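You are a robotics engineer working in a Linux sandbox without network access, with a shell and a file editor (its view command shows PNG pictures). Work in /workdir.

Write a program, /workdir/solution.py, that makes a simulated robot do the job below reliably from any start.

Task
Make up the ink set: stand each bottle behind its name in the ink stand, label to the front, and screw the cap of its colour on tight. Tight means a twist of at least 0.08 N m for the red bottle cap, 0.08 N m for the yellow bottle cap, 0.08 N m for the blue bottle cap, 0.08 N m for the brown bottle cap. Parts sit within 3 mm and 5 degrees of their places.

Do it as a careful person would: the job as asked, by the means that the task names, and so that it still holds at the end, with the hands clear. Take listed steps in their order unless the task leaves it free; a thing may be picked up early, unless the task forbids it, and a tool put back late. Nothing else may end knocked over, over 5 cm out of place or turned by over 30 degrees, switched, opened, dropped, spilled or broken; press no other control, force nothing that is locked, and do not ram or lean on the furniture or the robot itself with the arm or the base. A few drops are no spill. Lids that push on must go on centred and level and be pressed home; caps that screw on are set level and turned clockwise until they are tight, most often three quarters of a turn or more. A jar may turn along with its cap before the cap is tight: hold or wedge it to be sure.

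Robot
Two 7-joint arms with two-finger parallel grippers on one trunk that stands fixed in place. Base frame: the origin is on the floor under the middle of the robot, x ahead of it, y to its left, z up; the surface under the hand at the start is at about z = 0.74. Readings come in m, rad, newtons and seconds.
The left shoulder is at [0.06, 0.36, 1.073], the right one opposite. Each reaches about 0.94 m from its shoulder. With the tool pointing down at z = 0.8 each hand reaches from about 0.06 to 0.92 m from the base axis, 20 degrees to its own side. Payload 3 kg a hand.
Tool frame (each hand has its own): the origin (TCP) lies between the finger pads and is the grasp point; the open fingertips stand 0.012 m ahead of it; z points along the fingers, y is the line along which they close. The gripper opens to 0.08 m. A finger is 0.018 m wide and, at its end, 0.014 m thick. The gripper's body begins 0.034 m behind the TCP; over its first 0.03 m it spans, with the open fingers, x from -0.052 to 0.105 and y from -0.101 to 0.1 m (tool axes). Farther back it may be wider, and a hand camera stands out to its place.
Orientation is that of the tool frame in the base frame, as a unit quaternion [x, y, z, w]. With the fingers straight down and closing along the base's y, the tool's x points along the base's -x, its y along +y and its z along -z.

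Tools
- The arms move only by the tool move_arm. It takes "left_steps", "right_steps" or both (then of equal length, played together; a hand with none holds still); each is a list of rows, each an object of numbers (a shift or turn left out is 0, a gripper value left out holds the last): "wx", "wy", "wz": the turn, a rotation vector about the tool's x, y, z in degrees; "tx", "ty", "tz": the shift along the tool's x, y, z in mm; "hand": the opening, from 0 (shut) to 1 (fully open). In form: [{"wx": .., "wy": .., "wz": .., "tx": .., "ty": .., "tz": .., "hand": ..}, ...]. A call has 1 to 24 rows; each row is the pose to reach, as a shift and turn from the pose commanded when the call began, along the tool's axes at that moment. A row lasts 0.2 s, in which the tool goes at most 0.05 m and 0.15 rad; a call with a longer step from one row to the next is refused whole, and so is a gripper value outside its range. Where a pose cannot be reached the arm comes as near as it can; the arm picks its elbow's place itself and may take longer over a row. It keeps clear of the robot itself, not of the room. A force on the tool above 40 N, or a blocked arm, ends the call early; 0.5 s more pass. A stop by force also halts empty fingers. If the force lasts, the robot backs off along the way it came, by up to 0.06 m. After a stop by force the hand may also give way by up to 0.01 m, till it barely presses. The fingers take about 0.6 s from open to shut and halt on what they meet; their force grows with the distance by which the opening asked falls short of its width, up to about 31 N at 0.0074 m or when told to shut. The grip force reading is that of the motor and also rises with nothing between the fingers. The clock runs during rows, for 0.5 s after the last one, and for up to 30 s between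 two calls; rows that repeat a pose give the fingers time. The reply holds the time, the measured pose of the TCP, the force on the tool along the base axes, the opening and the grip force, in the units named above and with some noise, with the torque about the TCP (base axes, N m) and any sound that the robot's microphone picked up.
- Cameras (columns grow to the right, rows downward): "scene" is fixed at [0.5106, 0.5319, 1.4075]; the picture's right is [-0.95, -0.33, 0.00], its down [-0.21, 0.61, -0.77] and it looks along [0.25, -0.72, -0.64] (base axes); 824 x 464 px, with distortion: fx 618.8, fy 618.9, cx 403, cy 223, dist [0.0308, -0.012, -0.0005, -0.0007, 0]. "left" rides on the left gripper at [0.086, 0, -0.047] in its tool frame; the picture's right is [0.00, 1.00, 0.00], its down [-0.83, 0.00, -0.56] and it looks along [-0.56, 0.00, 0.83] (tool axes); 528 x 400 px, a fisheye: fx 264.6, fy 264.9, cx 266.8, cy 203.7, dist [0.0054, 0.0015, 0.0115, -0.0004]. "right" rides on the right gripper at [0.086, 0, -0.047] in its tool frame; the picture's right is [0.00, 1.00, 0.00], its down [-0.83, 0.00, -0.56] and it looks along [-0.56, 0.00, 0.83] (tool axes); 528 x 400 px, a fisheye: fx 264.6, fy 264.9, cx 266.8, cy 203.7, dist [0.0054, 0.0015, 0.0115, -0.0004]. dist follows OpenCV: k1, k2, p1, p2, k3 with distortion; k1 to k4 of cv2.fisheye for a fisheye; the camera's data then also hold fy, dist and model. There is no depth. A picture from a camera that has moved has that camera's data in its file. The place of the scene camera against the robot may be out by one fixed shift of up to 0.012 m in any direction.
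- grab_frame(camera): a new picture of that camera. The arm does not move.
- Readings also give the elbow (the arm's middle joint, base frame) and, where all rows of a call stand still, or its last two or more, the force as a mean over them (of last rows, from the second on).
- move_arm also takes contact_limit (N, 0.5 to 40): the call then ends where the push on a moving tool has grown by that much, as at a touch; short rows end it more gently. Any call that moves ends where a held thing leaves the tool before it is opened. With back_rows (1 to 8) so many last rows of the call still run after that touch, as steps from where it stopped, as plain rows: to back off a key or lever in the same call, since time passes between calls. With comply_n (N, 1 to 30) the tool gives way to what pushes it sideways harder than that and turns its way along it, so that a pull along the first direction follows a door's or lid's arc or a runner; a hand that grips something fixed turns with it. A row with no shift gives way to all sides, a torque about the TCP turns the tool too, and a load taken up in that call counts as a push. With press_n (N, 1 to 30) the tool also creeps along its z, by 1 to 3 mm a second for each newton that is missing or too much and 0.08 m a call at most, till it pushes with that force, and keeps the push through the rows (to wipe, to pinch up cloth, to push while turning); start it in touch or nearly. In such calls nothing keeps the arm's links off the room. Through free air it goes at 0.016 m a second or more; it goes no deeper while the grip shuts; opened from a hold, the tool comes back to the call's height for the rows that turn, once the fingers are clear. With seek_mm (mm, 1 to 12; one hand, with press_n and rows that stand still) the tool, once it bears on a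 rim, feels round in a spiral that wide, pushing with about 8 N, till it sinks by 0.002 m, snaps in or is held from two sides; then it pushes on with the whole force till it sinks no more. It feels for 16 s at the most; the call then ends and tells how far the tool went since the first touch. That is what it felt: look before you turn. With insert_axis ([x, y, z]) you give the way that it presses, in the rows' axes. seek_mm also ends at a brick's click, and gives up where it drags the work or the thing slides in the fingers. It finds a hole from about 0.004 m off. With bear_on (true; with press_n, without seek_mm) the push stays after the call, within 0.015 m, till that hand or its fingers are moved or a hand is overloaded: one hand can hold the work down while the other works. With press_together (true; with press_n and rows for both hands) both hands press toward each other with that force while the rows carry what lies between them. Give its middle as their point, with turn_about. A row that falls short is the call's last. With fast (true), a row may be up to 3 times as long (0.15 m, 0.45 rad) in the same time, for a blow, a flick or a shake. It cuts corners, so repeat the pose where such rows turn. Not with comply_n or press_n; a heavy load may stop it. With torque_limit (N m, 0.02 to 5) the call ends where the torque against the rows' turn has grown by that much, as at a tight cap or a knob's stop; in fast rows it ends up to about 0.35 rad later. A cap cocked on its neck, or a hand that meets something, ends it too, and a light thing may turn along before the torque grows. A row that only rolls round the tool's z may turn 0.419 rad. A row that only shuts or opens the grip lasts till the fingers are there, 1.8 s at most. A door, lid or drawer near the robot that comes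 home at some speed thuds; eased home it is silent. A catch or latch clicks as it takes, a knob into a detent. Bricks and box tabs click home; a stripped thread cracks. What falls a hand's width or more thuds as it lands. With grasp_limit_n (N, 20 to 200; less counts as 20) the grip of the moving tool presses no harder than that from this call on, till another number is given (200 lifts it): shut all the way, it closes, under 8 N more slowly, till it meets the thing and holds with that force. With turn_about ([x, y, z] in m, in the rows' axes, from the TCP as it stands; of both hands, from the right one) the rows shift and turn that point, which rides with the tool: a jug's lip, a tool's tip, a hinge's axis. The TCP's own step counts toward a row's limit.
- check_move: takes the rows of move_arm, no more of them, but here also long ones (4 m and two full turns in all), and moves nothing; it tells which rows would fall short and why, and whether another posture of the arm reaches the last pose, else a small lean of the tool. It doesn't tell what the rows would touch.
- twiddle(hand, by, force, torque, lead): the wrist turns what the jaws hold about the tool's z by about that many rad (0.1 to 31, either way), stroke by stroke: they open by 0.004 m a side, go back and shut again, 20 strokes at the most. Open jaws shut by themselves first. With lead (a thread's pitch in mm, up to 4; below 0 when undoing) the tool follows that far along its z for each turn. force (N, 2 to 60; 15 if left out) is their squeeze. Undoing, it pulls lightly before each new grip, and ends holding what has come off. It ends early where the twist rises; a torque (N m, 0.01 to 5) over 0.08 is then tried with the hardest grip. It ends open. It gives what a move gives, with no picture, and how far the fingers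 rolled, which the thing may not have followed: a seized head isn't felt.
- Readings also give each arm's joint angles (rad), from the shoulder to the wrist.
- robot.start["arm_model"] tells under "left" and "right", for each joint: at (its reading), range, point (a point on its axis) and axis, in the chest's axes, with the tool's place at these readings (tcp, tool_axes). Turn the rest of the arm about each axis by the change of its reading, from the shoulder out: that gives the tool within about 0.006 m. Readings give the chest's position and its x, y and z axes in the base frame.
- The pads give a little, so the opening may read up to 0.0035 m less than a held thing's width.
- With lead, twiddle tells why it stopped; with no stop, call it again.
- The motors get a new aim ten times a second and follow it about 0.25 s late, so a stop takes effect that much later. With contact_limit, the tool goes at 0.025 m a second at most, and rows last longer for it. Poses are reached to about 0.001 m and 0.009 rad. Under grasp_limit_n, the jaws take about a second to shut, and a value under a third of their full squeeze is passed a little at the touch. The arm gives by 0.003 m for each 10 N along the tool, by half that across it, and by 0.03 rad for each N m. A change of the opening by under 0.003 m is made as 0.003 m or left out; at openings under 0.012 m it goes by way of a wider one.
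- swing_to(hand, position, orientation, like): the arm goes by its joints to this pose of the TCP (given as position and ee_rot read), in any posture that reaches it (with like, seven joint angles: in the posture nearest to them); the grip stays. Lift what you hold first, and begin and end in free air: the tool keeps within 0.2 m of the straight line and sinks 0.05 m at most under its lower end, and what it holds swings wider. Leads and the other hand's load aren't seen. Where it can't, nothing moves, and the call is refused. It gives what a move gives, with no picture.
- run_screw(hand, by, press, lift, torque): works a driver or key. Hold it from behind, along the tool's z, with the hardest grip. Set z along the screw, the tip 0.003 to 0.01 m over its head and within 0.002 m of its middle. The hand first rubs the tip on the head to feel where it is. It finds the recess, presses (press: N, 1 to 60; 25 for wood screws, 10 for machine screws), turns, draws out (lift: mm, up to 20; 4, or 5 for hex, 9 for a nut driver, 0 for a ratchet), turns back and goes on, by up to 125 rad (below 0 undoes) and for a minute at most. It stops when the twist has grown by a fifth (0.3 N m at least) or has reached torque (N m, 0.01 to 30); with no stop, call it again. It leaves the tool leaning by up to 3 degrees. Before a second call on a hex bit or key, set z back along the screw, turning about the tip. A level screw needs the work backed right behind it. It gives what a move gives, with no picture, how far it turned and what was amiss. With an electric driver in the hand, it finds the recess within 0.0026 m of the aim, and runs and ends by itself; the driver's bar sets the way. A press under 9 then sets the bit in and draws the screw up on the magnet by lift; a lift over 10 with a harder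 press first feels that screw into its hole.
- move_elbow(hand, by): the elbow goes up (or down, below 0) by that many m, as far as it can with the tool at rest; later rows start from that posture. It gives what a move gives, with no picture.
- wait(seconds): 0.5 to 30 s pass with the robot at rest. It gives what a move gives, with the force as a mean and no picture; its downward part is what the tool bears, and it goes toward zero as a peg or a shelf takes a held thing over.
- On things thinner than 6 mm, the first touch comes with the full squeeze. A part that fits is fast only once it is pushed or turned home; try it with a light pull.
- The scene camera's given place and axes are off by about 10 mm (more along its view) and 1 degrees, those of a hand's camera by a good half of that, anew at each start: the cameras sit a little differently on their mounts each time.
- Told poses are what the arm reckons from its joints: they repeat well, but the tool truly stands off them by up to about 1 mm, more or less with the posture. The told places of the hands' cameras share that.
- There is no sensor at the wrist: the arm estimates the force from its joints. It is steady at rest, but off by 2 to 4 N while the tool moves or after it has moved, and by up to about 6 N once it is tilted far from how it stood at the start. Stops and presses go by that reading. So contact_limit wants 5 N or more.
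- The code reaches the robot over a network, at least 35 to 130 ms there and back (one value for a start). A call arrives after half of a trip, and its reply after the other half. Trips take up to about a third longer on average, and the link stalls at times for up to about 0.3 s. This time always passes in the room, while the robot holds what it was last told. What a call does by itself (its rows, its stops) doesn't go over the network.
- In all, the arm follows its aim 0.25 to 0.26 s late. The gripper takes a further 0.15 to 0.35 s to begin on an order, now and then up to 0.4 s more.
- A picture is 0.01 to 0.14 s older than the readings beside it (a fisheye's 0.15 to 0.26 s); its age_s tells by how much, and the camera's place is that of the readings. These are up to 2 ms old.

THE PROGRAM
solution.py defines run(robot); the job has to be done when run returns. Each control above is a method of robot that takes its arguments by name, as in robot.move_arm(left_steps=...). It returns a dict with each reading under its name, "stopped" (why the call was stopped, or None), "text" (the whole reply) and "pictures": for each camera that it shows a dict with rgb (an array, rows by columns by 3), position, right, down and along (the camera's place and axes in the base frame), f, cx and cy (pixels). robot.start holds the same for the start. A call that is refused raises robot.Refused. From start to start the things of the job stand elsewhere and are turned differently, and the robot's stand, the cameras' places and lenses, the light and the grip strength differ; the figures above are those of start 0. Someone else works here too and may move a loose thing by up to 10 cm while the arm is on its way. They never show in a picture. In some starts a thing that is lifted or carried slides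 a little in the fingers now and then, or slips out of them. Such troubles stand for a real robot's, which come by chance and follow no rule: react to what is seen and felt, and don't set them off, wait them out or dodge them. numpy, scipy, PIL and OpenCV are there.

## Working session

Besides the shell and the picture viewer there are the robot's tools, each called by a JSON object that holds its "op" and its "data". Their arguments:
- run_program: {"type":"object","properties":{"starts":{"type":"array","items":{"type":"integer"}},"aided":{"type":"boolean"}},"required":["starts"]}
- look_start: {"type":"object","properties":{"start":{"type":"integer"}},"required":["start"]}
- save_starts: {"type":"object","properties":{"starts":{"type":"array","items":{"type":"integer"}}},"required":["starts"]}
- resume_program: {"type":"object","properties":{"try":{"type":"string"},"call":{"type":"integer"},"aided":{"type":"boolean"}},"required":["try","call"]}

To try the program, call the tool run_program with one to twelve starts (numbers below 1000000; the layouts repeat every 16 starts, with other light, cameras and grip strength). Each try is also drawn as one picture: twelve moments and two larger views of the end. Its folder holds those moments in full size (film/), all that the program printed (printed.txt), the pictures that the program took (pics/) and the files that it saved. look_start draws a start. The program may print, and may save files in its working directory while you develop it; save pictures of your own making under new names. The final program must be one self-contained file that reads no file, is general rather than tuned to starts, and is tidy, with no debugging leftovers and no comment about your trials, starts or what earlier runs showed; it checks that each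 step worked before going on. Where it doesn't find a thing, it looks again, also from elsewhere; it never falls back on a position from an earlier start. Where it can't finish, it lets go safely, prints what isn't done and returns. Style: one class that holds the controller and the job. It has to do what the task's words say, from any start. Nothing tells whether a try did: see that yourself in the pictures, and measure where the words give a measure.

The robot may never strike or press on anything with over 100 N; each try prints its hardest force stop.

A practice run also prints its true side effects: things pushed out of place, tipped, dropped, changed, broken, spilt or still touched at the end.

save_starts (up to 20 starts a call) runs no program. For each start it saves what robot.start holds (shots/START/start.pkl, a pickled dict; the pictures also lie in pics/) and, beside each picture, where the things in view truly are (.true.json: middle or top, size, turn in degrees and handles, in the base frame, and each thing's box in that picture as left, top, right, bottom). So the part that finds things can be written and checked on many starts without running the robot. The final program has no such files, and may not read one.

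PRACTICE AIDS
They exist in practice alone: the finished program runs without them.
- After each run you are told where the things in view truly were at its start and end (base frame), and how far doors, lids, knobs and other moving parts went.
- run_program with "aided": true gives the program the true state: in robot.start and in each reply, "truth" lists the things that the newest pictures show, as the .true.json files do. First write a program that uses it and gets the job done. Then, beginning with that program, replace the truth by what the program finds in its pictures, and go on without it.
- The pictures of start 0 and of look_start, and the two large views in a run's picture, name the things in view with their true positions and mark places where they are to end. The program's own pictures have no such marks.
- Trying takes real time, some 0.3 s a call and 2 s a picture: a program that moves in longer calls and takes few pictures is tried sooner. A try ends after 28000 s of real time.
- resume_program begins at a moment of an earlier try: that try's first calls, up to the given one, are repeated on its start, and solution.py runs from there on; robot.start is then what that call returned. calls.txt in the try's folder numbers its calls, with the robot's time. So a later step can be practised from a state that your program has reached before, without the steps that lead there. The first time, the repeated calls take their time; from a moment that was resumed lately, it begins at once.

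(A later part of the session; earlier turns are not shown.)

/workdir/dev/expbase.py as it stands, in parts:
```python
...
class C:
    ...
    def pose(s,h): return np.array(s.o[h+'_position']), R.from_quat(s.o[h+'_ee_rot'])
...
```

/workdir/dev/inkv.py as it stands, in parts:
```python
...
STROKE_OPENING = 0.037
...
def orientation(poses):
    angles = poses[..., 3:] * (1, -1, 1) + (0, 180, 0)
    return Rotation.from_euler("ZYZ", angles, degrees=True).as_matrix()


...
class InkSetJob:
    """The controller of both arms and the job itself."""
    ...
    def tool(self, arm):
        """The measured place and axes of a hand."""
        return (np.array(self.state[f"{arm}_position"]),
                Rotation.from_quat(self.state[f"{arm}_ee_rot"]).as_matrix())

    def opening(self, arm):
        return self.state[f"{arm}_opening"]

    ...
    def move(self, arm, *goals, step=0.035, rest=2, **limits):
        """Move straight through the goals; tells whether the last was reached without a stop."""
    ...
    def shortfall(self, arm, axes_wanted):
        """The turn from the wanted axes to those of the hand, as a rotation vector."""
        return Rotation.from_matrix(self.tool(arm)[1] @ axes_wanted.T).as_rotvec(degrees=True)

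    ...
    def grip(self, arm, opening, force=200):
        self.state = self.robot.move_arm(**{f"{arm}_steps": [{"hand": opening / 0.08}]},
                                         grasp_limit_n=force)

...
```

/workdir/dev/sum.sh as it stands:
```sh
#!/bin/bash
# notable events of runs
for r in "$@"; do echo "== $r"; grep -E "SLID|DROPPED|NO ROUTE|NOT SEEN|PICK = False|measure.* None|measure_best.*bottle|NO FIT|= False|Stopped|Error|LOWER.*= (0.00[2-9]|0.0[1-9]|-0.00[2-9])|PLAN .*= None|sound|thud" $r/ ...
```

{"op": "run_program", "data": {"starts": [124,140,156,80,81,82,83,84,85,86,87,88], "aided": true}}

```text
start 124: the program ran to its end; ended at 1318 s after 926 calls; force stops 0; side effects: none; picture: runs/019_start124/film.png
truly, at the start (base frame, m): madder ink bottle middle [0.72, 0.286, 0.775], turned -82.0 degrees; weld ink bottle middle [0.784, 0.037, 0.775], turned 145.0 degrees; woad ink bottle middle [0.706, 0.167, 0.775], turned 29.0 degrees; walnut ink bottle middle [0.82, 0.186, 0.775], turned -58.0 degrees; red bottle cap middle [0.698, -0.221, 0.748], turned -116.0 degrees; yellow bottle cap middle [0.825, -0.143, 0.748], turned -105.0 degrees; blue bottle cap middle [0.702, -0.061, 0.748], turned -105.0 degrees; brown bottle cap middle [0.809, -0.09, 0.748], turned -110.0 degrees; brush yoke middle [0.77, 0.47, 0.745], turned -87.0 degrees; pine brush head middle [0.9, 0.378, 0.786], turned -90.0 degrees; hemp brush head middle [0.9, 0.419, 0.786], turned -90.0 degrees; flax brush head middle [0.9, 0.46, 0.786], turned -90.0 degrees
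truly, at the end (base frame, m): madder ink bottle middle [0.88, 0.108, 0.783], turned -92.0 degrees; weld ink bottle middle [0.88, 0.056, 0.783], turned -92.0 degrees; woad ink bottle middle [0.88, 0.004, 0.783], turned -92.0 degrees; walnut ink bottle middle [0.88, -0.048, 0.783], turned -92.0 degrees; red bottle cap middle [0.88, 0.108, 0.813], turned -98.0 degrees; yellow bottle cap middle [0.88, 0.056, 0.813], turned -89.0 degrees; blue bottle cap middle [0.88, 0.004, 0.813], turned -97.0 degrees; brown bottle cap middle [0.88, -0.048, 0.813], turned -73.0 degrees; grooved cheek middle [0.71, -0.635, 0.75], turned -90.0 degrees; brush yoke middle [0.77, 0.47, 0.745], turned -87.0 degrees; grooved cheek middle [0.758, -0.635, 0.75], turned 90.0 degrees
{'SLID ': 0, 'TRUE SLIDE': 0, 'DROPPED': 0, 'NO ROUTE': 0, 'NOT SEEN': 0, 'PICK = False': 0, 'LOOK_FROM': 2, 'LOWER': 12} The ink set is made up.

start 140: the program ran to its end; ended at 1232 s after 825 calls; force stops 0; side effects: none; picture: runs/019_start140/film.png
truly, at the start (base frame, m): madder ink bottle middle [0.72, 0.285, 0.775], turned -82.0 degrees; weld ink bottle middle [0.784, 0.037, 0.775], turned 145.0 degrees; woad ink bottle middle [0.706, 0.166, 0.775], turned 29.0 degrees; walnut ink bottle middle [0.82, 0.186, 0.775], turned -58.0 degrees; red bottle cap middle [0.698, -0.221, 0.748], turned -116.0 degrees; yellow bottle cap middle [0.825, -0.144, 0.748], turned -105.0 degrees; blue bottle cap middle [0.702, -0.061, 0.748], turned -105.0 degrees; brown bottle cap middle [0.809, -0.09, 0.748], turned -110.0 degrees; grooved cheek middle [0.71, -0.635, 0.75], turned -90.0 degrees; brush yoke middle [0.77, 0.47, 0.745], turned -87.0 degrees; pine brush head middle [0.9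, 0.378, 0.786], turned -90.0 degrees; hemp brush head middle [0.9, 0.419, 0.786], turned -90.0 degrees; grooved cheek middle [0.758, -0.635, 0.75], turned 90.0 degrees
truly, at the end (base frame, m): madder ink bottle middle [0.88, 0.108, 0.783], turned -92.0 degrees; weld ink bottle middle [0.88, 0.056, 0.783], turned -92.0 degrees; woad ink bottle middle [0.88, 0.004, 0.783], turned -91.0 degrees; walnut ink bottle middle [0.88, -0.048, 0.783], turned -92.0 degrees; red bottle cap middle [0.88, 0.108, 0.813], turned -96.0 degrees; yellow bottle cap middle [0.88, 0.056, 0.813], turned -107.0 degrees; blue bottle cap middle [0.88, 0.004, 0.813], turned -106.0 degrees; brown bottle cap middle [0.88, -0.048, 0.813], turned -71.0 degrees; grooved cheek middle [0.71, -0.635, 0.75], turned -90.0 degrees; brush yoke middle [0.77, 0.47, 0.745], turned -87.0 degrees; grooved cheek middle [0.758, -0.635, 0.75], turned 90.0 degrees
{'SLID ': 1, 'TRUE SLIDE': 1, 'DROPPED': 1, 'NO ROUTE': 0, 'NOT SEEN': 0, 'PICK = False': 1, 'LOOK_FROM': 6, 'LOWER': 13} The ink set is made up.

start 156: the program ran to its end; ended at 1260 s after 878 calls; force stops 0; side effects: none; picture: runs/019_start156/film.png
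truly, at the start (base frame, m): madder ink bottle middle [0.72, 0.286, 0.775], turned -82.0 degrees; weld ink bottle middle [0.784, 0.037, 0.775], turned 145.0 degrees; woad ink bottle middle [0.706, 0.167, 0.775], turned 29.0 degrees; walnut ink bottle middle [0.82, 0.186, 0.775], turned -58.0 degrees; red bottle cap middle [0.698, -0.221, 0.748], turned -116.0 degrees; yellow bottle cap middle [0.825, -0.143, 0.748], turned -105.0 degrees; blue bottle cap middle [0.702, -0.061, 0.748], turned -105.0 degrees; brown bottle cap middle [0.809, -0.09, 0.748], turned -110.0 degrees; pine brush head middle [0.9, 0.378, 0.786], turned -90.0 degrees; brush yoke middle [0.77, 0.47, 0.745], turned -87.0 degrees; hemp brush head middle [0.9, 0.419, 0.786], turned -90.0 degrees; flax brush head middle [0.9, 0.46, 0.786], turned -90.0 degrees
truly, at the end (base frame, m): madder ink bottle middle [0.88, 0.108, 0.783], turned -92.0 degrees; weld ink bottle middle [0.88, 0.056, 0.783], turned -92.0 degrees; woad ink bottle middle [0.88, 0.004, 0.783], turned -91.0 degrees; walnut ink bottle middle [0.88, -0.048, 0.783], turned -92.0 degrees; red bottle cap middle [0.88, 0.108, 0.813], turned -97.0 degrees; yellow bottle cap middle [0.88, 0.056, 0.813], turned -107.0 degrees; blue bottle cap middle [0.88, 0.004, 0.813], turned -106.0 degrees; brown bottle cap middle [0.88, -0.048, 0.813], turned -62.0 degrees; grooved cheek middle [0.71, -0.635, 0.75], turned -90.0 degrees; brush yoke middle [0.77, 0.47, 0.745], turned -87.0 degrees; grooved cheek middle [0.758, -0.635, 0.75], turned 90.0 degrees
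{'SLID ': 1, 'TRUE SLIDE': 6, 'DROPPED': 0, 'NO ROUTE': 0, 'NOT SEEN': 0, 'PICK = False': 1, 'LOOK_FROM': 2, 'LOWER': 17} The ink set is made up.

start 80: the program ran to its end; ended at 889 s after 550 calls; force stops 0; side effects: none; picture: runs/019_start80/film.png
truly, at the start (base frame, m): madder ink bottle middle [0.744, 0.178, 0.775], turned -94.0 degrees; weld ink bottle middle [0.694, -0.018, 0.775], turned 112.0 degrees; woad ink bottle middle [0.675, 0.059, 0.775], turned -84.0 degrees; walnut ink bottle middle [0.821, 0.181, 0.775], turned 19.0 degrees; red bottle cap middle [0.698, -0.299, 0.748], turned -114.0 degrees; yellow bottle cap middle [0.702, -0.152, 0.748], turned 76.0 degrees; blue bottle cap middle [0.78, -0.23, 0.748], turned -58.0 degrees; brown bottle cap middle [0.753, -0.144, 0.748], turned -75.0 degrees; brush yoke middle [0.72, 0.37, 0.745], turned -87.0 degrees; pine brush head middle [0.85, 0.278, 0.786], turned -90.0 degrees; hemp brush head middle [0.85, 0.319, 0.786], turned -90.0 degrees; ink stand middle [0.83, -0.07, 0.754], turned -90.0 degrees; flax brush head middle [0.85, 0.36, 0.786], turned -90.0 degrees; heather brush head middle [0.85, 0.401, 0.786], turned -90.0 degrees
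truly, at the end (base frame, m): madder ink bottle middle [0.83, 0.009, 0.783], turned -92.0 degrees; weld ink bottle middle [0.83, -0.043, 0.783], turned -92.0 degrees; woad ink bottle middle [0.83, -0.095, 0.783], turned -92.0 degrees; walnut ink bottle middle [0.83, -0.147, 0.783], turned -92.0 degrees; red bottle cap middle [0.83, 0.009, 0.813], turned -96.0 degrees; yellow bottle cap middle [0.83, -0.043, 0.813], turned 74.0 degrees; blue bottle cap middle [0.83, -0.095, 0.813], turned -70.0 degrees; brown bottle cap middle [0.83, -0.147, 0.813], turned -57.0 degrees; brush yoke middle [0.72, 0.37, 0.745], turned -87.0 degrees; grooved cheek middle [0.66, -0.735, 0.75], turned -90.0 degrees; rush brush head middle [0.85, 0.442, 0.786], turned -90.0 degrees; heather brush head middle [0.85, 0.401, 0.786], turned -90.0 degrees; grooved cheek middle [0.708, -0.735, 0.75], turned 90.0 degrees
{'SLID ': 2, 'TRUE SLIDE': 1, 'DROPPED': 2, 'NO ROUTE': 0, 'NOT SEEN': 0, 'PICK = False': 0, 'LOOK_FROM': 6, 'LOWER': 11} The ink set is made up.

start 81: the program ran to its end; ended at 725 s after 404 calls; force stops 0; side effects: none; picture: runs/019_start81/film.png
truly, at the start (base frame, m): madder ink bottle middle [0.656, 0.204, 0.775], turned -70.0 degrees; weld ink bottle middle [0.659, 0.025, 0.775], turned -104.0 degrees; woad ink bottle middle [0.635, 0.119, 0.775], turned -73.0 degrees; walnut ink bottle middle [0.712, 0.109, 0.775], turned -77.0 degrees; red bottle cap middle [0.55, -0.242, 0.748], turned -66.0 degrees; yellow bottle cap middle [0.622, -0.162, 0.748], turned -98.0 degrees; blue bottle cap middle [0.709, -0.253, 0.748], turned -107.0 degrees; brown bottle cap middle [0.661, -0.208, 0.748], turned -91.0 degrees; pine brush head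 middle [0.75, 0.278, 0.786], turned -90.0 degrees; hemp brush head middle [0.75, 0.319, 0.786], turned -90.0 degrees; flax brush head middle [0.75, 0.36, 0.786], turned -90.0 degrees; brush yoke middle [0.62, 0.37, 0.745], turned -87.0 degrees; heather brush head middle [0.75, 0.401, 0.786], turned -90.0 degrees; rush brush head middle [0.75, 0.442, 0.786], turned -90.0 degrees; ink stand middle [0.73, -0.07, 0.754], turned -90.0 degrees; ink set leaflet middle [0.893, -0.029, 0.873], turned -94.0 degrees
truly, at the end (base frame, m): madder ink bottle middle [0.73, 0.008, 0.783], turned -92.0 degrees; weld ink bottle middle [0.73, -0.044, 0.783], turned -92.0 degrees; woad ink bottle middle [0.73, -0.096, 0.783], turned -92.0 degrees; walnut ink bottle middle [0.73, -0.148, 0.783], turned -92.0 degrees; red bottle cap middle [0.73, 0.008, 0.813], turned -48.0 degrees; yellow bottle cap middle [0.73, -0.044, 0.813], turned -90.0 degrees; blue bottle cap middle [0.73, -0.096, 0.813], turned -129.0 degrees; brown bottle cap middle [0.73, -0.148, 0.813], turned -83.0 degrees; brush yoke middle [0.62, 0.37, 0.745], turned -87.0 degrees; rush brush head middle [0.75, 0.442, 0.786], turned -90.0 degrees; heather brush head middle [0.75, 0.401, 0.786], turned -90.0 degrees; flax brush head middle [0.75, 0.36, 0.786], turned -90.0 degrees; hemp brush head middle [0.75, 0.319, 0.786], turned -90.0 degrees; grooved cheek middle [0.56, -0.735, 0.75], turned -90.0 degrees; mould divider middle [0.69, -0.665, 0.75], turned -87.0 degrees; grooved cheek middle [0.608, -0.735, 0.75], turned 90.0 degrees
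{'SLID ': 0, 'TRUE SLIDE': 0, 'DROPPED': 0, 'NO ROUTE': 0, 'NOT SEEN': 0, 'PICK = False': 0, 'LOOK_FROM': 2, 'LOWER': 8} The ink set is made up.

start 82: the program ran to its end; ended at 1189 s after 769 calls; force stops 0; side effects: none; picture: runs/019_start82/film.png
truly, at the start (base frame, m): madder ink bottle middle [0.769, 0.318, 0.775], turned -76.0 degrees; weld ink bottle middle [0.738, 0.098, 0.775], turned 107.0 degrees; woad ink bottle middle [0.647, 0.09, 0.775], turned -112.0 degrees; walnut ink bottle middle [0.67, 0.167, 0.775], turned -23.0 degrees; red bottle cap middle [0.664, -0.126, 0.748], turned -110.0 degrees; yellow bottle cap middle [0.671, 0.001, 0.748], turned 108.0 degrees; blue bottle cap middle [0.822, -0.198, 0.748], turned -55.0 degrees; brown bottle cap middle [0.741, -0.054, 0.748], turned -122.0 degrees; brush yoke middle [0.72, 0.47, 0.745], turned -87.0 degrees; pine brush head middle [0.85, 0.378, 0.786], turned -90.0 degrees; hemp brush head middle [0.85, 0.419, 0.786], turned -90.0 degrees; flax brush head middle [0.85, 0.46, 0.786], turned -90.0 degrees; heather brush head middle [0.85, 0.501, 0.786], turned -90.0 degrees; rush brush head middle [0.85, 0.542, 0.786], turned -90.0 degrees
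truly, at the end (base frame, m): madder ink bottle middle [0.83, 0.108, 0.783], turned -92.0 degrees; weld ink bottle middle [0.83, 0.056, 0.783], turned -92.0 degrees; woad ink bottle middle [0.83, 0.004, 0.783], turned -92.0 degrees; walnut ink bottle middle [0.83, -0.048, 0.783], turned -92.0 degrees; red bottle cap middle [0.83, 0.108, 0.813], turned -92.0 degrees; yellow bottle cap middle [0.83, 0.056, 0.813], turned 116.0 degrees; blue bottle cap middle [0.83, 0.004, 0.813], turned -37.0 degrees; brown bottle cap middle [0.83, -0.048, 0.813], turned -124.0 degrees; grooved cheek middle [0.66, -0.635, 0.75], turned -90.0 degrees; brush yoke middle [0.72, 0.47, 0.745], turned -87.0 degrees; grooved cheek middle [0.708, -0.635, 0.75], turned 90.0 degrees; mould divider middle [0.79, -0.565, 0.75], turned -87.0 degrees; flax brush head middle [0.85, 0.46, 0.786], turned -90.0 degrees; heather brush head middle [0.85, 0.501, 0.786], turned -90.0 degrees; mould divider middle [0.79, -0.612, 0.75], turned -92.0 degrees; hemp brush head middle [0.85, 0.419, 0.786], turned -90.0 degrees
{'SLID ': 0, 'TRUE SLIDE': 0, 'DROPPED': 0, 'NO ROUTE': 0, 'NOT SEEN': 0, 'PICK = False': 0, 'LOOK_FROM': 5, 'LOWER': 11} The ink set is made up.

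start 83: the program ran to its end; ended at 805 s after 482 calls; force stops 0; side effects: none; picture: runs/019_start83/film.png
truly, at the start (base frame, m): madder ink bottle middle [0.627, 0.294, 0.775], turned 61.0 degrees; weld ink bottle middle [0.664, 0.088, 0.775], turned -2.0 degrees; woad ink bottle middle [0.696, 0.241, 0.775], turned -74.0 degrees; walnut ink bottle middle [0.792, 0.208, 0.775], turned -83.0 degrees; red bottle cap middle [0.592, -0.136, 0.748], turned -122.0 degrees; yellow bottle cap middle [0.614, 0.032, 0.748], turned -63.0 degrees; blue bottle cap middle [0.621, -0.212, 0.748], turned 28.0 degrees; brown bottle cap middle [0.695, -0.067, 0.748], turned 133.0 degrees; brush yoke middle [0.67, 0.47, 0.745], turned -87.0 degrees; pine brush head middle [0.8, 0.378, 0.786], turned -90.0 degrees; hemp brush head middle [0.8, 0.419, 0.786], turned -90.0 degrees; flax brush head middle [0.8, 0.46, 0.786], turned -90.0 degrees; heather brush head middle [0.8, 0.501, 0.786], turned -90.0 degrees; rush brush head middle [0.8, 0.542, 0.786], turned -90.0 degrees; ink stand middle [0.78, 0.03, 0.754], turned -90.0 degrees; mould divider middle [0.74, -0.565, 0.75], turned -87.0 degrees
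truly, at the end (base frame, m): madder ink bottle middle [0.78, 0.108, 0.783], turned -91.0 degrees; weld ink bottle middle [0.78, 0.056, 0.783], turned -92.0 degrees; woad ink bottle middle [0.78, 0.004, 0.783], turned -92.0 degrees; walnut ink bottle middle [0.78, -0.048, 0.783], turned -91.0 degrees; red bottle cap middle [0.78, 0.108, 0.813], turned -103.0 degrees; yellow bottle cap middle [0.78, 0.056, 0.813], turned -54.0 degrees; blue bottle cap middle [0.78, 0.004, 0.813], turned 46.0 degrees; brown bottle cap middle [0.78, -0.048, 0.813], turned 131.0 degrees; brush yoke middle [0.67, 0.47, 0.745], turned -87.0 degrees; grooved cheek middle [0.61, -0.635, 0.75], turned -90.0 degrees; grooved cheek middle [0.658, -0.635, 0.75], turned 90.0 degrees; mould divider middle [0.74, -0.565, 0.75], turned -87.0 degrees; flax brush head middle [0.8, 0.46, 0.786], turned -90.0 degrees; heather brush head middle [0.8, 0.501, 0.786], turned -90.0 degrees; hemp brush head middle [0.8, 0.419, 0.786], turned -90.0 degrees; rush brush head middle [0.8, 0.542, 0.786], turned -90.0 degrees
{'SLID ': 0, 'TRUE SLIDE': 1, 'DROPPED': 0, 'NO ROUTE': 0, 'NOT SEEN': 0, 'PICK = False': 0, 'LOOK_FROM': 4, 'LOWER': 10} The ink set is made up.

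start 84: the program ran to its end; ended at 804 s after 482 calls; force stops 0; side effects: none; picture: runs/019_start84/film.png
truly, at the start (base frame, m): madder ink bottle middle [0.605, 0.35, 0.775], turned -76.0 degrees; weld ink bottle middle [0.616, 0.178, 0.775], turned -154.0 degrees; woad ink bottle middle [0.67, 0.283, 0.775], turned 68.0 degrees; walnut ink bottle middle [0.803, 0.372, 0.775], turned -100.0 degrees; red bottle cap middle [0.62, -0.06, 0.748], turned -63.0 degrees; yellow bottle cap middle [0.612, 0.05, 0.748], turned -112.0 degrees; blue bottle cap middle [0.755, -0.116, 0.748], turned -41.0 degrees; brown bottle cap middle [0.691, 0.008, 0.748], turned -58.0 degrees; pine brush head middle [0.8, 0.478, 0.786], turned -90.0 degrees; brush yoke middle [0.67, 0.57, 0.745], turned -87.0 degrees; ink stand middle [0.78, 0.13, 0.754], turned -90.0 degrees; hemp brush head middle [0.8, 0.519, 0.786], turned -90.0 degrees
truly, at the end (base frame, m): madder ink bottle middle [0.78, 0.208, 0.783], turned -92.0 degrees; weld ink bottle middle [0.78, 0.156, 0.783], turned -91.0 degrees; woad ink bottle middle [0.78, 0.104, 0.783], turned -92.0 degrees; walnut ink bottle middle [0.78, 0.052, 0.783], turned -92.0 degrees; red bottle cap middle [0.78, 0.208, 0.813], turned -34.0 degrees; yellow bottle cap middle [0.78, 0.156, 0.813], turned -103.0 degrees; blue bottle cap middle [0.78, 0.104, 0.813], turned -42.0 degrees; brown bottle cap middle [0.78, 0.052, 0.813], turned -80.0 degrees; grooved cheek middle [0.61, -0.535, 0.75], turned -90.0 degrees; grooved cheek middle [0.658, -0.535, 0.75], turned 90.0 degrees; mould divider middle [0.74, -0.465, 0.75], turned -87.0 degrees; mould divider middle [0.74, -0.512, 0.75], turned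 -92.0 degrees; mould divider middle [0.74, -0.559, 0.75], turned -88.0 degrees; pine brush head middle [0.8, 0.478, 0.786], turned -90.0 degrees; hemp brush head middle [0.8, 0.519, 0.786], turned -90.0 degrees; mould divider middle [0.74, -0.606, 0.75], turned -94.0 degrees
{'SLID ': 0, 'TRUE SLIDE': 1, 'DROPPED': 0, 'NO ROUTE': 0, 'NOT SEEN': 0, 'PICK = False': 0, 'LOOK_FROM': 5, 'LOWER': 11} The ink set is made up.

start 85: the program ran to its end; ended at 795 s after 474 calls; force stops 0; side effects: none; picture: runs/019_start85/film.png
truly, at the start (base frame, m): madder ink bottle middle [0.595, 0.221, 0.775], turned -78.0 degrees; weld ink bottle middle [0.64, 0.018, 0.775], turned 90.0 degrees; woad ink bottle middle [0.616, 0.125, 0.775], turned -85.0 degrees; walnut ink bottle middle [0.766, 0.24, 0.775], turned -70.0 degrees; red bottle cap middle [0.678, -0.217, 0.748], turned -115.0 degrees; yellow bottle cap middle [0.715, -0.096, 0.748], turned -152.0 degrees; blue bottle cap middle [0.761, -0.201, 0.748], turned -146.0 degrees; brown bottle cap middle [0.616, -0.12, 0.748], turned -62.0 degrees; ink stand middle [0.78, 0.03, 0.754], turned -90.0 degrees; pine brush head middle [0.8, 0.378, 0.786], turned -90.0 degrees
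truly, at the end (base frame, m): madder ink bottle middle [0.78, 0.109, 0.783], turned -92.0 degrees; weld ink bottle middle [0.78, 0.057, 0.783], turned -92.0 degrees; woad ink bottle middle [0.78, 0.005, 0.783], turned -92.0 degrees; walnut ink bottle middle [0.78, -0.047, 0.783], turned -92.0 degrees; red bottle cap middle [0.78, 0.109, 0.813], turned -120.0 degrees; yellow bottle cap middle [0.78, 0.057, 0.813], turned 176.0 degrees; blue bottle cap middle [0.78, 0.005, 0.813], turned -127.0 degrees; brown bottle cap middle [0.78, -0.047, 0.813], turned -63.0 degrees; brush yoke middle [0.67, 0.47, 0.745], turned -87.0 degrees; grooved cheek middle [0.61, -0.635, 0.75], turned -90.0 degrees; grooved cheek middle [0.658, -0.635, 0.75], turned 90.0 degrees; mould divider middle [0.74, -0.565, 0.75], turned -87.0 degrees; flax brush head middle [0.8, 0.46, 0.786], turned -90.0 degrees; heather brush head middle [0.8, 0.501, 0.786], turned -90.0 degrees; hemp brush head middle [0.8, 0.419, 0.786], turned -90.0 degrees; rush brush head middle [0.8, 0.542, 0.786], turned -90.0 degrees
{'SLID ': 3, 'TRUE SLIDE': 2, 'DROPPED': 0, 'NO ROUTE': 0, 'NOT SEEN': 0, 'PICK = False': 0, 'LOOK_FROM': 5, 'LOWER': 12} The ink set is made up.

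start 86: the program ran to its end; ended at 758 s after 428 calls; force stops 0; side effects: none; picture: runs/019_start86/film.png
truly, at the start (base frame, m): madder ink bottle middle [0.64, 0.274, 0.775], turned -63.0 degrees; weld ink bottle middle [0.63, 0.062, 0.775], turned 86.0 degrees; woad ink bottle middle [0.555, 0.076, 0.775], turned -57.0 degrees; walnut ink bottle middle [0.618, 0.152, 0.775], turned -63.0 degrees; red bottle cap middle [0.728, -0.161, 0.748], turned 138.0 degrees; yellow bottle cap middle [0.603, -0.01, 0.748], turned -32.0 degrees; blue bottle cap middle [0.561, -0.149, 0.748], turned -42.0 degrees; brown bottle cap middle [0.631, -0.157, 0.748], turned -88.0 degrees; ink set leaflet middle [0.898, -0.025, 0.873], turned -85.0 degrees; ink stand middle [0.73, 0.03, 0.754], turned -90.0 degrees; brush yoke middle [0.62, 0.47, 0.745], turned -87.0 degrees; pine brush head middle [0.75, 0.378, 0.786], turned -90.0 degrees
truly, at the end (base frame, m): madder ink bottle middle [0.73, 0.108, 0.783], turned -92.0 degrees; weld ink bottle middle [0.73, 0.056, 0.783], turned -91.0 degrees; woad ink bottle middle [0.73, 0.004, 0.783], turned -91.0 degrees; walnut ink bottle middle [0.73, -0.048, 0.783], turned -92.0 degrees; red bottle cap middle [0.73, 0.108, 0.813], turned 125.0 degrees; yellow bottle cap middle [0.73, 0.056, 0.813], turned -23.0 degrees; blue bottle cap middle [0.73, 0.004, 0.813], turned -32.0 degrees; brown bottle cap middle [0.73, -0.048, 0.813], turned -79.0 degrees; brush yoke middle [0.62, 0.47, 0.745], turned -87.0 degrees; grooved cheek middle [0.56, -0.635, 0.75], turned -90.0 degrees; grooved cheek middle [0.608, -0.635, 0.75], turned 90.0 degrees; flax brush head middle [0.75, 0.46, 0.786], turned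 -90.0 degrees; heather brush head middle [0.75, 0.501, 0.786], turned -90.0 degrees; mould divider middle [0.69, -0.565, 0.75], turned -87.0 degrees; hemp brush head middle [0.75, 0.419, 0.786], turned -90.0 degrees; rush brush head middle [0.75, 0.542, 0.786], turned -90.0 degrees
{'SLID ': 1, 'TRUE SLIDE': 0, 'DROPPED': 0, 'NO ROUTE': 0, 'NOT SEEN': 0, 'PICK = False': 0, 'LOOK_FROM': 7, 'LOWER': 8} The ink set is made up.

start 87: the program ran to its end; ended at 1291 s after 834 calls; force stops 0; side effects: none; picture: runs/019_start87/film.png
truly, at the start (base frame, m): madder ink bottle middle [0.771, 0.314, 0.775], turned -107.0 degrees; weld ink bottle middle [0.738, 0.083, 0.775], turned -97.0 degrees; woad ink bottle middle [0.684, 0.223, 0.775], turned -108.0 degrees; walnut ink bottle middle [0.842, 0.288, 0.775], turned -31.0 degrees; red bottle cap middle [0.799, -0.156, 0.748], turned 117.0 degrees; yellow bottle cap middle [0.736, -0.069, 0.748], turned 17.0 degrees; blue bottle cap middle [0.793, -0.23, 0.748], turned 31.0 degrees; brown bottle cap middle [0.677, -0.169, 0.748], turned -114.0 degrees; brush yoke middle [0.72, 0.47, 0.745], turned -87.0 degrees; pine brush head middle [0.85, 0.378, 0.786], turned -90.0 degrees; ink stand middle [0.83, 0.03, 0.754], turned -90.0 degrees; hemp brush head middle [0.85, 0.419, 0.786], turned -90.0 degrees; flax brush head middle [0.85, 0.46, 0.786], turned -90.0 degrees; mould divider middle [0.79, -0.565, 0.75], turned -87.0 degrees
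truly, at the end (base frame, m): madder ink bottle middle [0.83, 0.108, 0.783], turned -92.0 degrees; weld ink bottle middle [0.83, 0.056, 0.783], turned -92.0 degrees; woad ink bottle middle [0.83, 0.004, 0.783], turned -92.0 degrees; walnut ink bottle middle [0.83, -0.048, 0.783], turned -92.0 degrees; red bottle cap middle [0.83, 0.108, 0.813], turned 95.0 degrees; yellow bottle cap middle [0.83, 0.056, 0.813], turned 6.0 degrees; blue bottle cap middle [0.83, 0.004, 0.813], turned 52.0 degrees; brown bottle cap middle [0.83, -0.048, 0.813], turned -115.0 degrees; grooved cheek middle [0.66, -0.635, 0.75], turned -90.0 degrees; brush yoke middle [0.72, 0.47, 0.745], turned -87.0 degrees; grooved cheek middle [0.708, -0.635, 0.75], turned 90.0 degrees; mould divider middle [0.79, -0.565, 0.75], turned -87.0 degrees; flax brush head middle [0.85, 0.46, 0.786], turned -90.0 degrees; heather brush head middle [0.85, 0.501, 0.786], turned -90.0 degrees; mould divider middle [0.79, -0.612, 0.75], turned -92.0 degrees; hemp brush head middle [0.85, 0.419, 0.786], turned -90.0 degrees
{'SLID ': 2, 'TRUE SLIDE': 2, 'DROPPED': 0, 'NO ROUTE': 0, 'NOT SEEN': 0, 'PICK = False': 0, 'LOOK_FROM': 5, 'LOWER': 10} The ink set is made up.

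start 88: the program ran to its end; ended at 787 s after 465 calls; force stops 0; side effects: none; picture: runs/019_start88/film.png
truly, at the start (base frame, m): madder ink bottle middle [0.601, 0.28, 0.775], turned -64.0 degrees; weld ink bottle middle [0.619, 0.035, 0.775], turned -90.0 degrees; woad ink bottle middle [0.707, 0.153, 0.775], turned -158.0 degrees; walnut ink bottle middle [0.678, 0.302, 0.775], turned -113.0 degrees; red bottle cap middle [0.674, -0.158, 0.748], turned -79.0 degrees; yellow bottle cap middle [0.697, 0.017, 0.748], turned 152.0 degrees; blue bottle cap middle [0.817, -0.133, 0.748], turned -107.0 degrees; brown bottle cap middle [0.645, -0.066, 0.748], turned -60.0 degrees; ink stand middle [0.78, 0.08, 0.754], turned -90.0 degrees; pine brush head middle [0.8, 0.428, 0.786], turned -90.0 degrees; brush yoke middle [0.67, 0.52, 0.745], turned -87.0 degrees; hemp brush head middle [0.8, 0.469, 0.786], turned -90.0 degrees; flax brush head middle [0.8, 0.51, 0.786], turned -90.0 degrees
truly, at the end (base frame, m): madder ink bottle middle [0.78, 0.159, 0.783], turned -92.0 degrees; weld ink bottle middle [0.78, 0.107, 0.783], turned -92.0 degrees; woad ink bottle middle [0.78, 0.055, 0.783], turned -90.0 degrees; walnut ink bottle middle [0.78, 0.003, 0.783], turned -92.0 degrees; red bottle cap middle [0.78, 0.159, 0.813], turned -52.0 degrees; yellow bottle cap middle [0.78, 0.107, 0.813], turned 131.0 degrees; blue bottle cap middle [0.78, 0.055, 0.813], turned -97.0 degrees; brown bottle cap middle [0.78, 0.003, 0.813], turned -62.0 degrees; grooved cheek middle [0.61, -0.585, 0.75], turned -90.0 degrees; brush yoke middle [0.67, 0.52, 0.745], turned -87.0 degrees; grooved cheek middle [0.658, -0.585, 0.75], turned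 90.0 degrees; mould divider middle [0.74, -0.515, 0.75], turned -87.0 degrees; mould divider middle [0.74, -0.562, 0.75], turned -92.0 degrees; hemp brush head middle [0.8, 0.469, 0.786], turned -90.0 degrees; flax brush head middle [0.8, 0.51, 0.786], turned -90.0 degrees; pine brush head middle [0.8, 0.428, 0.786], turned -90.0 degrees
{'SLID ': 0, 'TRUE SLIDE': 0, 'DROPPED': 0, 'NO ROUTE': 0, 'NOT SEEN': 0, 'PICK = False': 0, 'LOOK_FROM': 6, 'LOWER': 10} The ink set is made up.
```

```bash
cd /workdir && for r in 82 87 124; do grep -hE "PLAN_STROKES|TWISTS|CAP_LIFT" runs/019_start$r/trace.txt | cut -c1-420; done; W=150 dev/sum.sh runs/019_start{140,156,80}; python dev/t20.py '019*'
```

```text
 269.6   PLAN_STROKES yellow cap = (left,[830.7  55.2 823.4  30.   15.    0. ],[830.7  55.2 822.6 -70.   15.    0. ]) 
 274.2   CAP_LIFT left yellow cap = 0.0065 
 377.7   TWISTS [0.01, 0.0, 0.0, -0.01, 0.01, -0.02, 0.27, 0.39, 0.13, 0.28, 0.08]
 379.2   CAP_LIFT left yellow cap = 0.0005 
 411.3   PLAN_STROKES brown cap = (right,[830.1 -47.6 823.4  70.   15.    0. ],[830.1 -47.6 822.7 -20.   15.    0. ]) 
 415.9   CAP_LIFT right brown cap = 0.0061 
 597.5   TWISTS [-0.06, -0.03, 0.0, 0.0, 0.01, 0.01, 0.0, 0.03, 0.05, 0.02, 0.0, 0.02, 0.24, 0.06, 0.08, 0.06, 0.1, 0.01, 0.08, 0.06, 0.12, 0.13, 0.17]
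 599.1   CAP_LIFT right brown cap = 0.0006 
 635.8   PLAN_STROKES red cap = (left,[830.5 108.4 822.6  40.    8.    0. ],[830.5 108.4 821.6 -80.    8.    0. ]) 
 640.3   CAP_LIFT left red cap = 0.0062 
 729.6   TWISTS [-0.01, 0.04, 0.0, 0.0, 0.01, 0.16, 0.14, 0.14, 0.15]
 731.2   CAP_LIFT left red cap = 0.0003 
 762.1   PLAN_STROKES blue cap = (left,[829.5   4.5 823.9  10.   21.    0. ],[829.5   4.5 823.3 -60.   21.    0. ]) 
 774.2   CAP_LIFT left blue cap = 0.0067 
1038.9   TWISTS [0.0, -0.01, 0.0, 0.0, 0.01, 0.0, -0.01, -0.02, 0.0, 0.0, 0.02, 0.02, 0.04, -0.04, -0.01, 0.06, -0.12, 0.05, 0.03, 0.14, 0.01, 0.15, 0.06, 0.03, 0.01, 0.05, 0.06, 0.08, 0.03, 0.12, 0.02, 0.19, 0.05, -0.06, 0.08, -0.07]
1040.4   CAP_LIFT left blue cap = 0.0005 
1040.4   PLAN_STROKES blue cap = (left,[830.2   3.8 823.9  10.   21.    0. ],[830.2   3.8 823.3 -60.   21.    0. ]) 
1044.9   CAP_LIFT left blue cap = 0.0007 
1181.6   TWISTS [0.02, 0.03, 0.04, 0.02, 0.06, 0.05, 0.08, 0.17, 0.01, 0.06, 0.04, 0.12, 0.03, 0.08, -0.02, 0.17, 0.07, 0.17, 0.1, 0.12]
1183.2   CAP_LIFT left blue cap = 0.0004 
 223.1   PLAN_STROKES yellow cap = (left,[830.   55.5 823.4  30.   15.    0. ],[830.   55.5 822.6 -70.   15.    0. ]) 
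 227.7   CAP_LIFT left yellow cap = 0.0065 
 434.7   TWISTS [0.0, 0.01, 0.12, -0.01, 0.0, -0.01, 0.1, 0.16, 0.02, 0.06, 0.05, 0.06, 0.04, 0.02, -0.01, 0.05, 0.1, 0.02, 0.04, 0.06, -0.04, 0.19, 0.02, -0.02, 0.07, 0.0]
 436.3   CAP_LIFT left yellow cap = 0.0000 
 436.3   PLAN_STROKES yellow cap = (left,[830.2  55.3 823.4  30.   15.    0. ],[830.2  55.3 822.6 -70.   15.    0. ]) 
 441.6   CAP_LIFT left yellow cap = 0.0005 
 580.6   TWISTS [0.03, 0.08, 0.04, 0.15, 0.06, 0.06, 0.04, 0.0, 0.12, 0.06, 0.07, 0.07, 0.09, 0.2, 0.08, 0.04, 0.13, 0.08, 0.05]
 582.2   CAP_LIFT left yellow cap = 0.0003 
 582.2   PLAN_STROKES yellow cap = (left,[830.1  55.7 823.4  30.   15.    0. ],[830.1  55.7 822.6 -70.   15.    0. ]) 
 587.3   CAP_LIFT left yellow cap = 0.0006 
 726.0   TWISTS [0.0, 0.0, 0.03, 0.07, 0.01, 0.03, 0.01, -0.02, 0.07, 0.05, 0.09, 0.07, 0.06, 0.07, 0.04, 0.05, 0.02, 0.05, 0.14]
 727.6   CAP_LIFT left yellow cap = 0.0003 
 727.6   PLAN_STROKES yellow cap = (left,[830.2  55.9 823.4  30.   15.    0. ],[830.2  55.9 822.6 -70.   15.    0. ]) 
 732.8   CAP_LIFT left yellow cap = 0.0005 
 829.6   TWISTS [0.01, 0.04, 0.08, 0.12, 0.01, 0.01, 0.09, 0.0, 0.05, 0.07, 0.19, 0.03, 0.15]
 831.1   CAP_LIFT left yellow cap = 0.0003 
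 864.3   PLAN_STROKES brown cap = (right,[830.1 -47.2 823.4  70.   15.    0. ],[830.1 -47.2 822.7 -20.   15.    0. ]) 
 868.9   CAP_LIFT right brown cap = 0.0056 
 967.1   TWISTS [0.02, -0.09, 0.03, 0.0, 0.0, -0.01, 0.0, 0.15, 0.1, 0.21, 0.17]
 968.7   CAP_LIFT right brown cap = 0.0003 
 993.1   PLAN_STROKES blue cap = (left,[830.6   4.7 823.9  10.   21.    0. ],[830.6   4.7 823.3 -60.   21.    0. ]) 
1005.0   CAP_LIFT left blue cap = 0.0067 
1126.0   TWISTS [0.0, -0.01, -0.01, 0.01, 0.01, 0.0, 0.0, -0.01, -0.01, 0.03, 0.23, 0.11, 0.17, 0.09, 0.15]
1127.5   CAP_LIFT left blue cap = 0.0003 
1190.8   PLAN_STROKES red cap = (left,[830.4 107.8 822.6  40.    8.    0. ],[830.4 107.8 821.6 -80.    8.    0. ]) 
1195.4   CAP_LIFT left red cap = 0.0062 
1284.8   TWISTS [0.02, 0.03, -0.01, 0.0, 0.03, 0.11, 0.14, 0.13, 0.15]
1286.3   CAP_LIFT left red cap = 0.0000 
 292.0   PLAN_STROKES blue cap = (left,[880.    5.5 824.4   0.   44.    0. ],[880.    5.5 824.  -50.   44.    0. ]) 
 299.9   CAP_LIFT left blue cap = 0.0065 
 445.6   TWISTS [-0.07, 0.0, -0.01, 0.0, -0.01, 0.01, 0.0, 0.0, 0.0, 0.01, 0.0, -0.01, 0.0, 0.04, 0.18, 0.27, 0.17, 0.27, 0.2]
 447.2   CAP_LIFT left blue cap = 0.0003 
 482.2   PLAN_STROKES brown cap = (right,[880.3 -47.4 824.4  10.   44.    0. ],[880.3 -47.4 824.1 -20.   44.    0. ]) 
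 490.0   CAP_LIFT right brown cap = 0.0064 
 782.7   TWISTS [-0.11, -0.12, 0.0, 0.02, 0.02, 0.01, 0.02, 0.0, 0.01, 0.0, 0.02, 0.01, 0.02, 0.02, -0.16, 0.02, 0.09, 0.01, 0.0, 0.01, 0.01, 0.03, 0.05, 0.07, 0.25, 0.0, 0.12, -0.14, 0.04, 0.18, 0.06, 0.2, 0.05, 0.17, 0.07, 0.03, 0.11, 0.1, 0.05, 0.07, 0.08, 0.06, 0.17, 0.18, -0.05]
 784.3   CAP_LIFT right brown cap = 0.0005 
 823.1   PLAN_STROKES red cap = (left,[880.  109.2 824.3  20.   27.    0. ],[880.  109.2 823.7 -50.   27.    0. ]) 
 831.4   CAP_LIFT left red cap = 0.0069 
 957.3   TWISTS [0.03, -0.07, 0.02, 0.0, -0.04, 0.03, 0.07, -0.01, -0.04, 0.13, 0.31, 0.16, 0.2, 0.25, 0.29]
 958.8   CAP_LIFT left red cap = 0.0005 
1026.1   PLAN_STROKES yellow cap = (left,[879.6  57.3 824.5  10.   33.    0. ],[879.6  57.3 824.3 -10.   33.    0. ]) 
1033.9   CAP_LIFT left yellow cap = 0.0066 
1310.3   TWISTS [0.01, 0.07, 0.01, 0.03, 0.01, 0.05, 0.0, 0.0, 0.0, 0.0, 0.01, 0.0, 0.02, 0.07, 0.01, -0.01, 0.01, 0.07, 0.0, -0.01, 0.0, 0.01, 0.0, -0.01, 0.01, 0.0, 0.01, 0.0, 0.0, 0.01, 0.02, -0.03, 0.0, 0.01, 0.0, 0.01, 0.15, 0.27, 0.11, 0.1, 0.2, 0.15, 0.12, 0.04, 0.17]
1311.9   CAP_LIFT left yellow cap = 0.0006 
== runs/019_start140
 149.1  TRUE SLIDE yellow bottle view24 [ 0.6 -0.1 -2.7] tilt 0
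 149.1  SLID view24 [ 0.3 -0.2 -2.7] [-0.  -0.   2.2]
 200.7  DROPPED blue bottle [775.2  53.5 856.5 -19.7  38.9   0. ] 0.0
 212.6   measure view36 blue bottle None
 212.6   measure_best view36 blue bottle None
 212.6  PICK = False 
 335.2  LOWER [ 880.3    3.2  828.5   20.5   39.1 -180. ] = 0.0058 
 362.8    stand view60 NO FIT
 490.7    stand view61 NO FIT
== runs/019_start156
 173.9  measure view29 blue bottle None
 173.9  measure_best view29 blue bottle fit([780.9  91.1 748.2] h2.2 tilt[-0.3  0. ] n44 1.00)
 173.9  TRUE SLIDE blue bottle view29 [-0.3 -0.3 -9. ] tilt 0
 173.9  SLID view29 [ 0.4  0.5 -8.7] [ 0.  -0.   1.6]
 199.5  LOWER [879.4   5.7 819.9 -17.7  38.6   0. ] = 0.0180 
 447.1    stand view49 NO FIT
 462.9  PICK = False 
 665.6  TRUE SLIDE brown cap view60 [-0.2 -2.2  0.3] tilt 0
 669.3  LOWER [ 879.8  -48.6  828.6   29.5   27.1 -180. ] = 0.0063 
 670.5  TRUE SLIDE brown cap view61 [-0.2 -2.5  0.2] tilt 0
 674.3  LOWER [ 879.8  -48.3  828.7   29.5   27.1 -180. ] = 0.0062 
 675.5  TRUE SLIDE brown cap view62 [-0.9 -1.9 -0.1] tilt 0
 680.3  LOWER [ 881.2  -47.9  828.7   29.5   27.1 -180. ] = 0.0061 
 681.5  TRUE SLIDE brown cap view63 [-0.5 -2.4  0.3] tilt 0
 685.4  LOWER [ 878.9  -49.2  828.8   29.5   27.1 -180. ] = 0.0060 
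 686.8  TRUE SLIDE brown cap view64 [-0.3 -2.1 -0.1] tilt 0
 705.2    stand view65 NO FIT
 898.2    stand view66 NO FIT
== runs/019_start80
 144.5  SLID view24 [ 0.6  0.1 -0.2] [ 0.  -0.  -3.9]
 172.1  DROPPED yellow bottle [ 699.   -17.1  826.2 -137.5   -0.     0. ] 0.0
 192.8  DROPPED brown bottle [769.3 118.9 826.3  28.    0.    0. ] 0.0
 216.8  TRUE SLIDE yellow bottle view37 [-0.3  0.4 -2.3] tilt 0
 216.8  SLID view37 [-0.2  0.1 -2.1] [-0.   0.   7.7]
 249.3  LOWER [830.7 -43.3 818.3  30.5  15.2   0. ] = 0.0190 
 468.3    stand view62 NO FIT
bottle 48 tries hist [48]
   lean0 7 base [0.43 0.14] [0.49 0.35] hand [0.43 0.14] [0.5  0.34] ok 1.0
   lean8-15 26 base [0.08 0.08] [0.62 0.38] hand [0.1  0.06] [0.62 0.37] ok 1.0
   lean>20 15 base [-0.33  0.13] [0.6  0.96] hand [-0.43  0.08] [0.7  0.85] ok 1.0
   x -1 10 in 9 chamfer 1
   x 0 26 in 21 chamfer 5
   x 1 10 in 5 chamfer 5
   y -2 1 in 1 chamfer 0
   y -1 2 in 1 chamfer 1
   y 0 21 in 18 chamfer 3
   y 1 3 in 2 chamfer 1
   y 2 1 in 1 chamfer 0
cap 48 tries hist [48  3  1  1  1]
   lean0 18 base [-0.06 -0.28] [0.52 0.56] hand [-0.09 -0.19] [0.51 0.6 ] ok 1.0
   lean8-15 15 base [-0.07 -0.07] [0.57 0.25] hand [-0.08  0.03] [0.53 0.33] ok 0.9333333333333333
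   lean>20 15 base [ 0.47 -0.53] [0.62 0.88] hand [ 0.27 -0.46] [0.71 0.94] ok 0.8666666666666667
```

```bash
cd /workdir && awk '$2>408 && $2<440' runs/019_start87/calls.txt; cp solution.py /tmp/solution_dev.py; cat dev/inkv.py > solution.py; cat >> solution.py <<'EOF'

np.set_printoptions(precision=2, suppress=True, linewidth=220)
def run(robot):
    j = InkSetJob(robot); arm = "left"
    end = np.array([.8303, .0556, .8226, -70, 15, 0]); p, R = j.tool(arm); print(p, j.opening(arm))
    end[:2] = p[:2]
    j.pose[arm] = end.copy(); j.aim[arm] = (end[:3], orientation(end))
    def tz(o): return np.round(o[arm + "_wrist_torque"], 2), np.round(o[arm + "_ft_force"], 1)
    for az, sweep in ((-70, 20), (-20, 20), (-70, 4)):
      e = end.copy(); e[3] = az; s = e + (0, 0, 0, sweep, 0, 0)
      for force in (None, 20, 200, None, 20, 200):
        j.move(arm, s, rest=0)
        if force: j.grip(arm, 0, force)
        g = j.state
        j.move(arm, e, rest=0); a = j.state
        w = [robot.wait(seconds=0.5) for _ in range(2)]
        j.grip(arm, STROKE_OPENING); o = j.state
        print(az, sweep, force, g[arm + '_grasp_force'], a[arm + '_opening'], 'Tz', [x[arm + "_wrist_torque"][2] for x in (g, a, *w, o)], 'rot', j.shortfall(arm, orientation(e))[2].round(2), np.round(np.degrees(np.array(o[arm+'_joint angles']) - a[arm+'_joint angles']), 2), 'F', a[arm + '_ft_force'], o[arm + '_ft_force'])
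EOF
```

```text
258 408.2 s move_arm
259 409.3 s move_arm
260 410.5 s move_arm
261 411.6 s move_arm
262 412.7 s wait
263 413.8 s move_arm
264 417.1 s move_arm
265 418.1 s move_arm
266 421.2 s move_arm
267 422.3 s wait
268 423.5 s move_arm
269 424.6 s move_arm
270 425.9 s move_arm
271 427.0 s move_arm
272 428.1 s wait
273 429.2 s move_arm
274 430.4 s move_arm
275 431.4 s move_arm
276 432.5 s move_arm
277 433.6 s wait
278 434.7 s move_arm
279 436.3 s move_arm
280 436.3 s grab_frame
281 437.2 s move_arm
```

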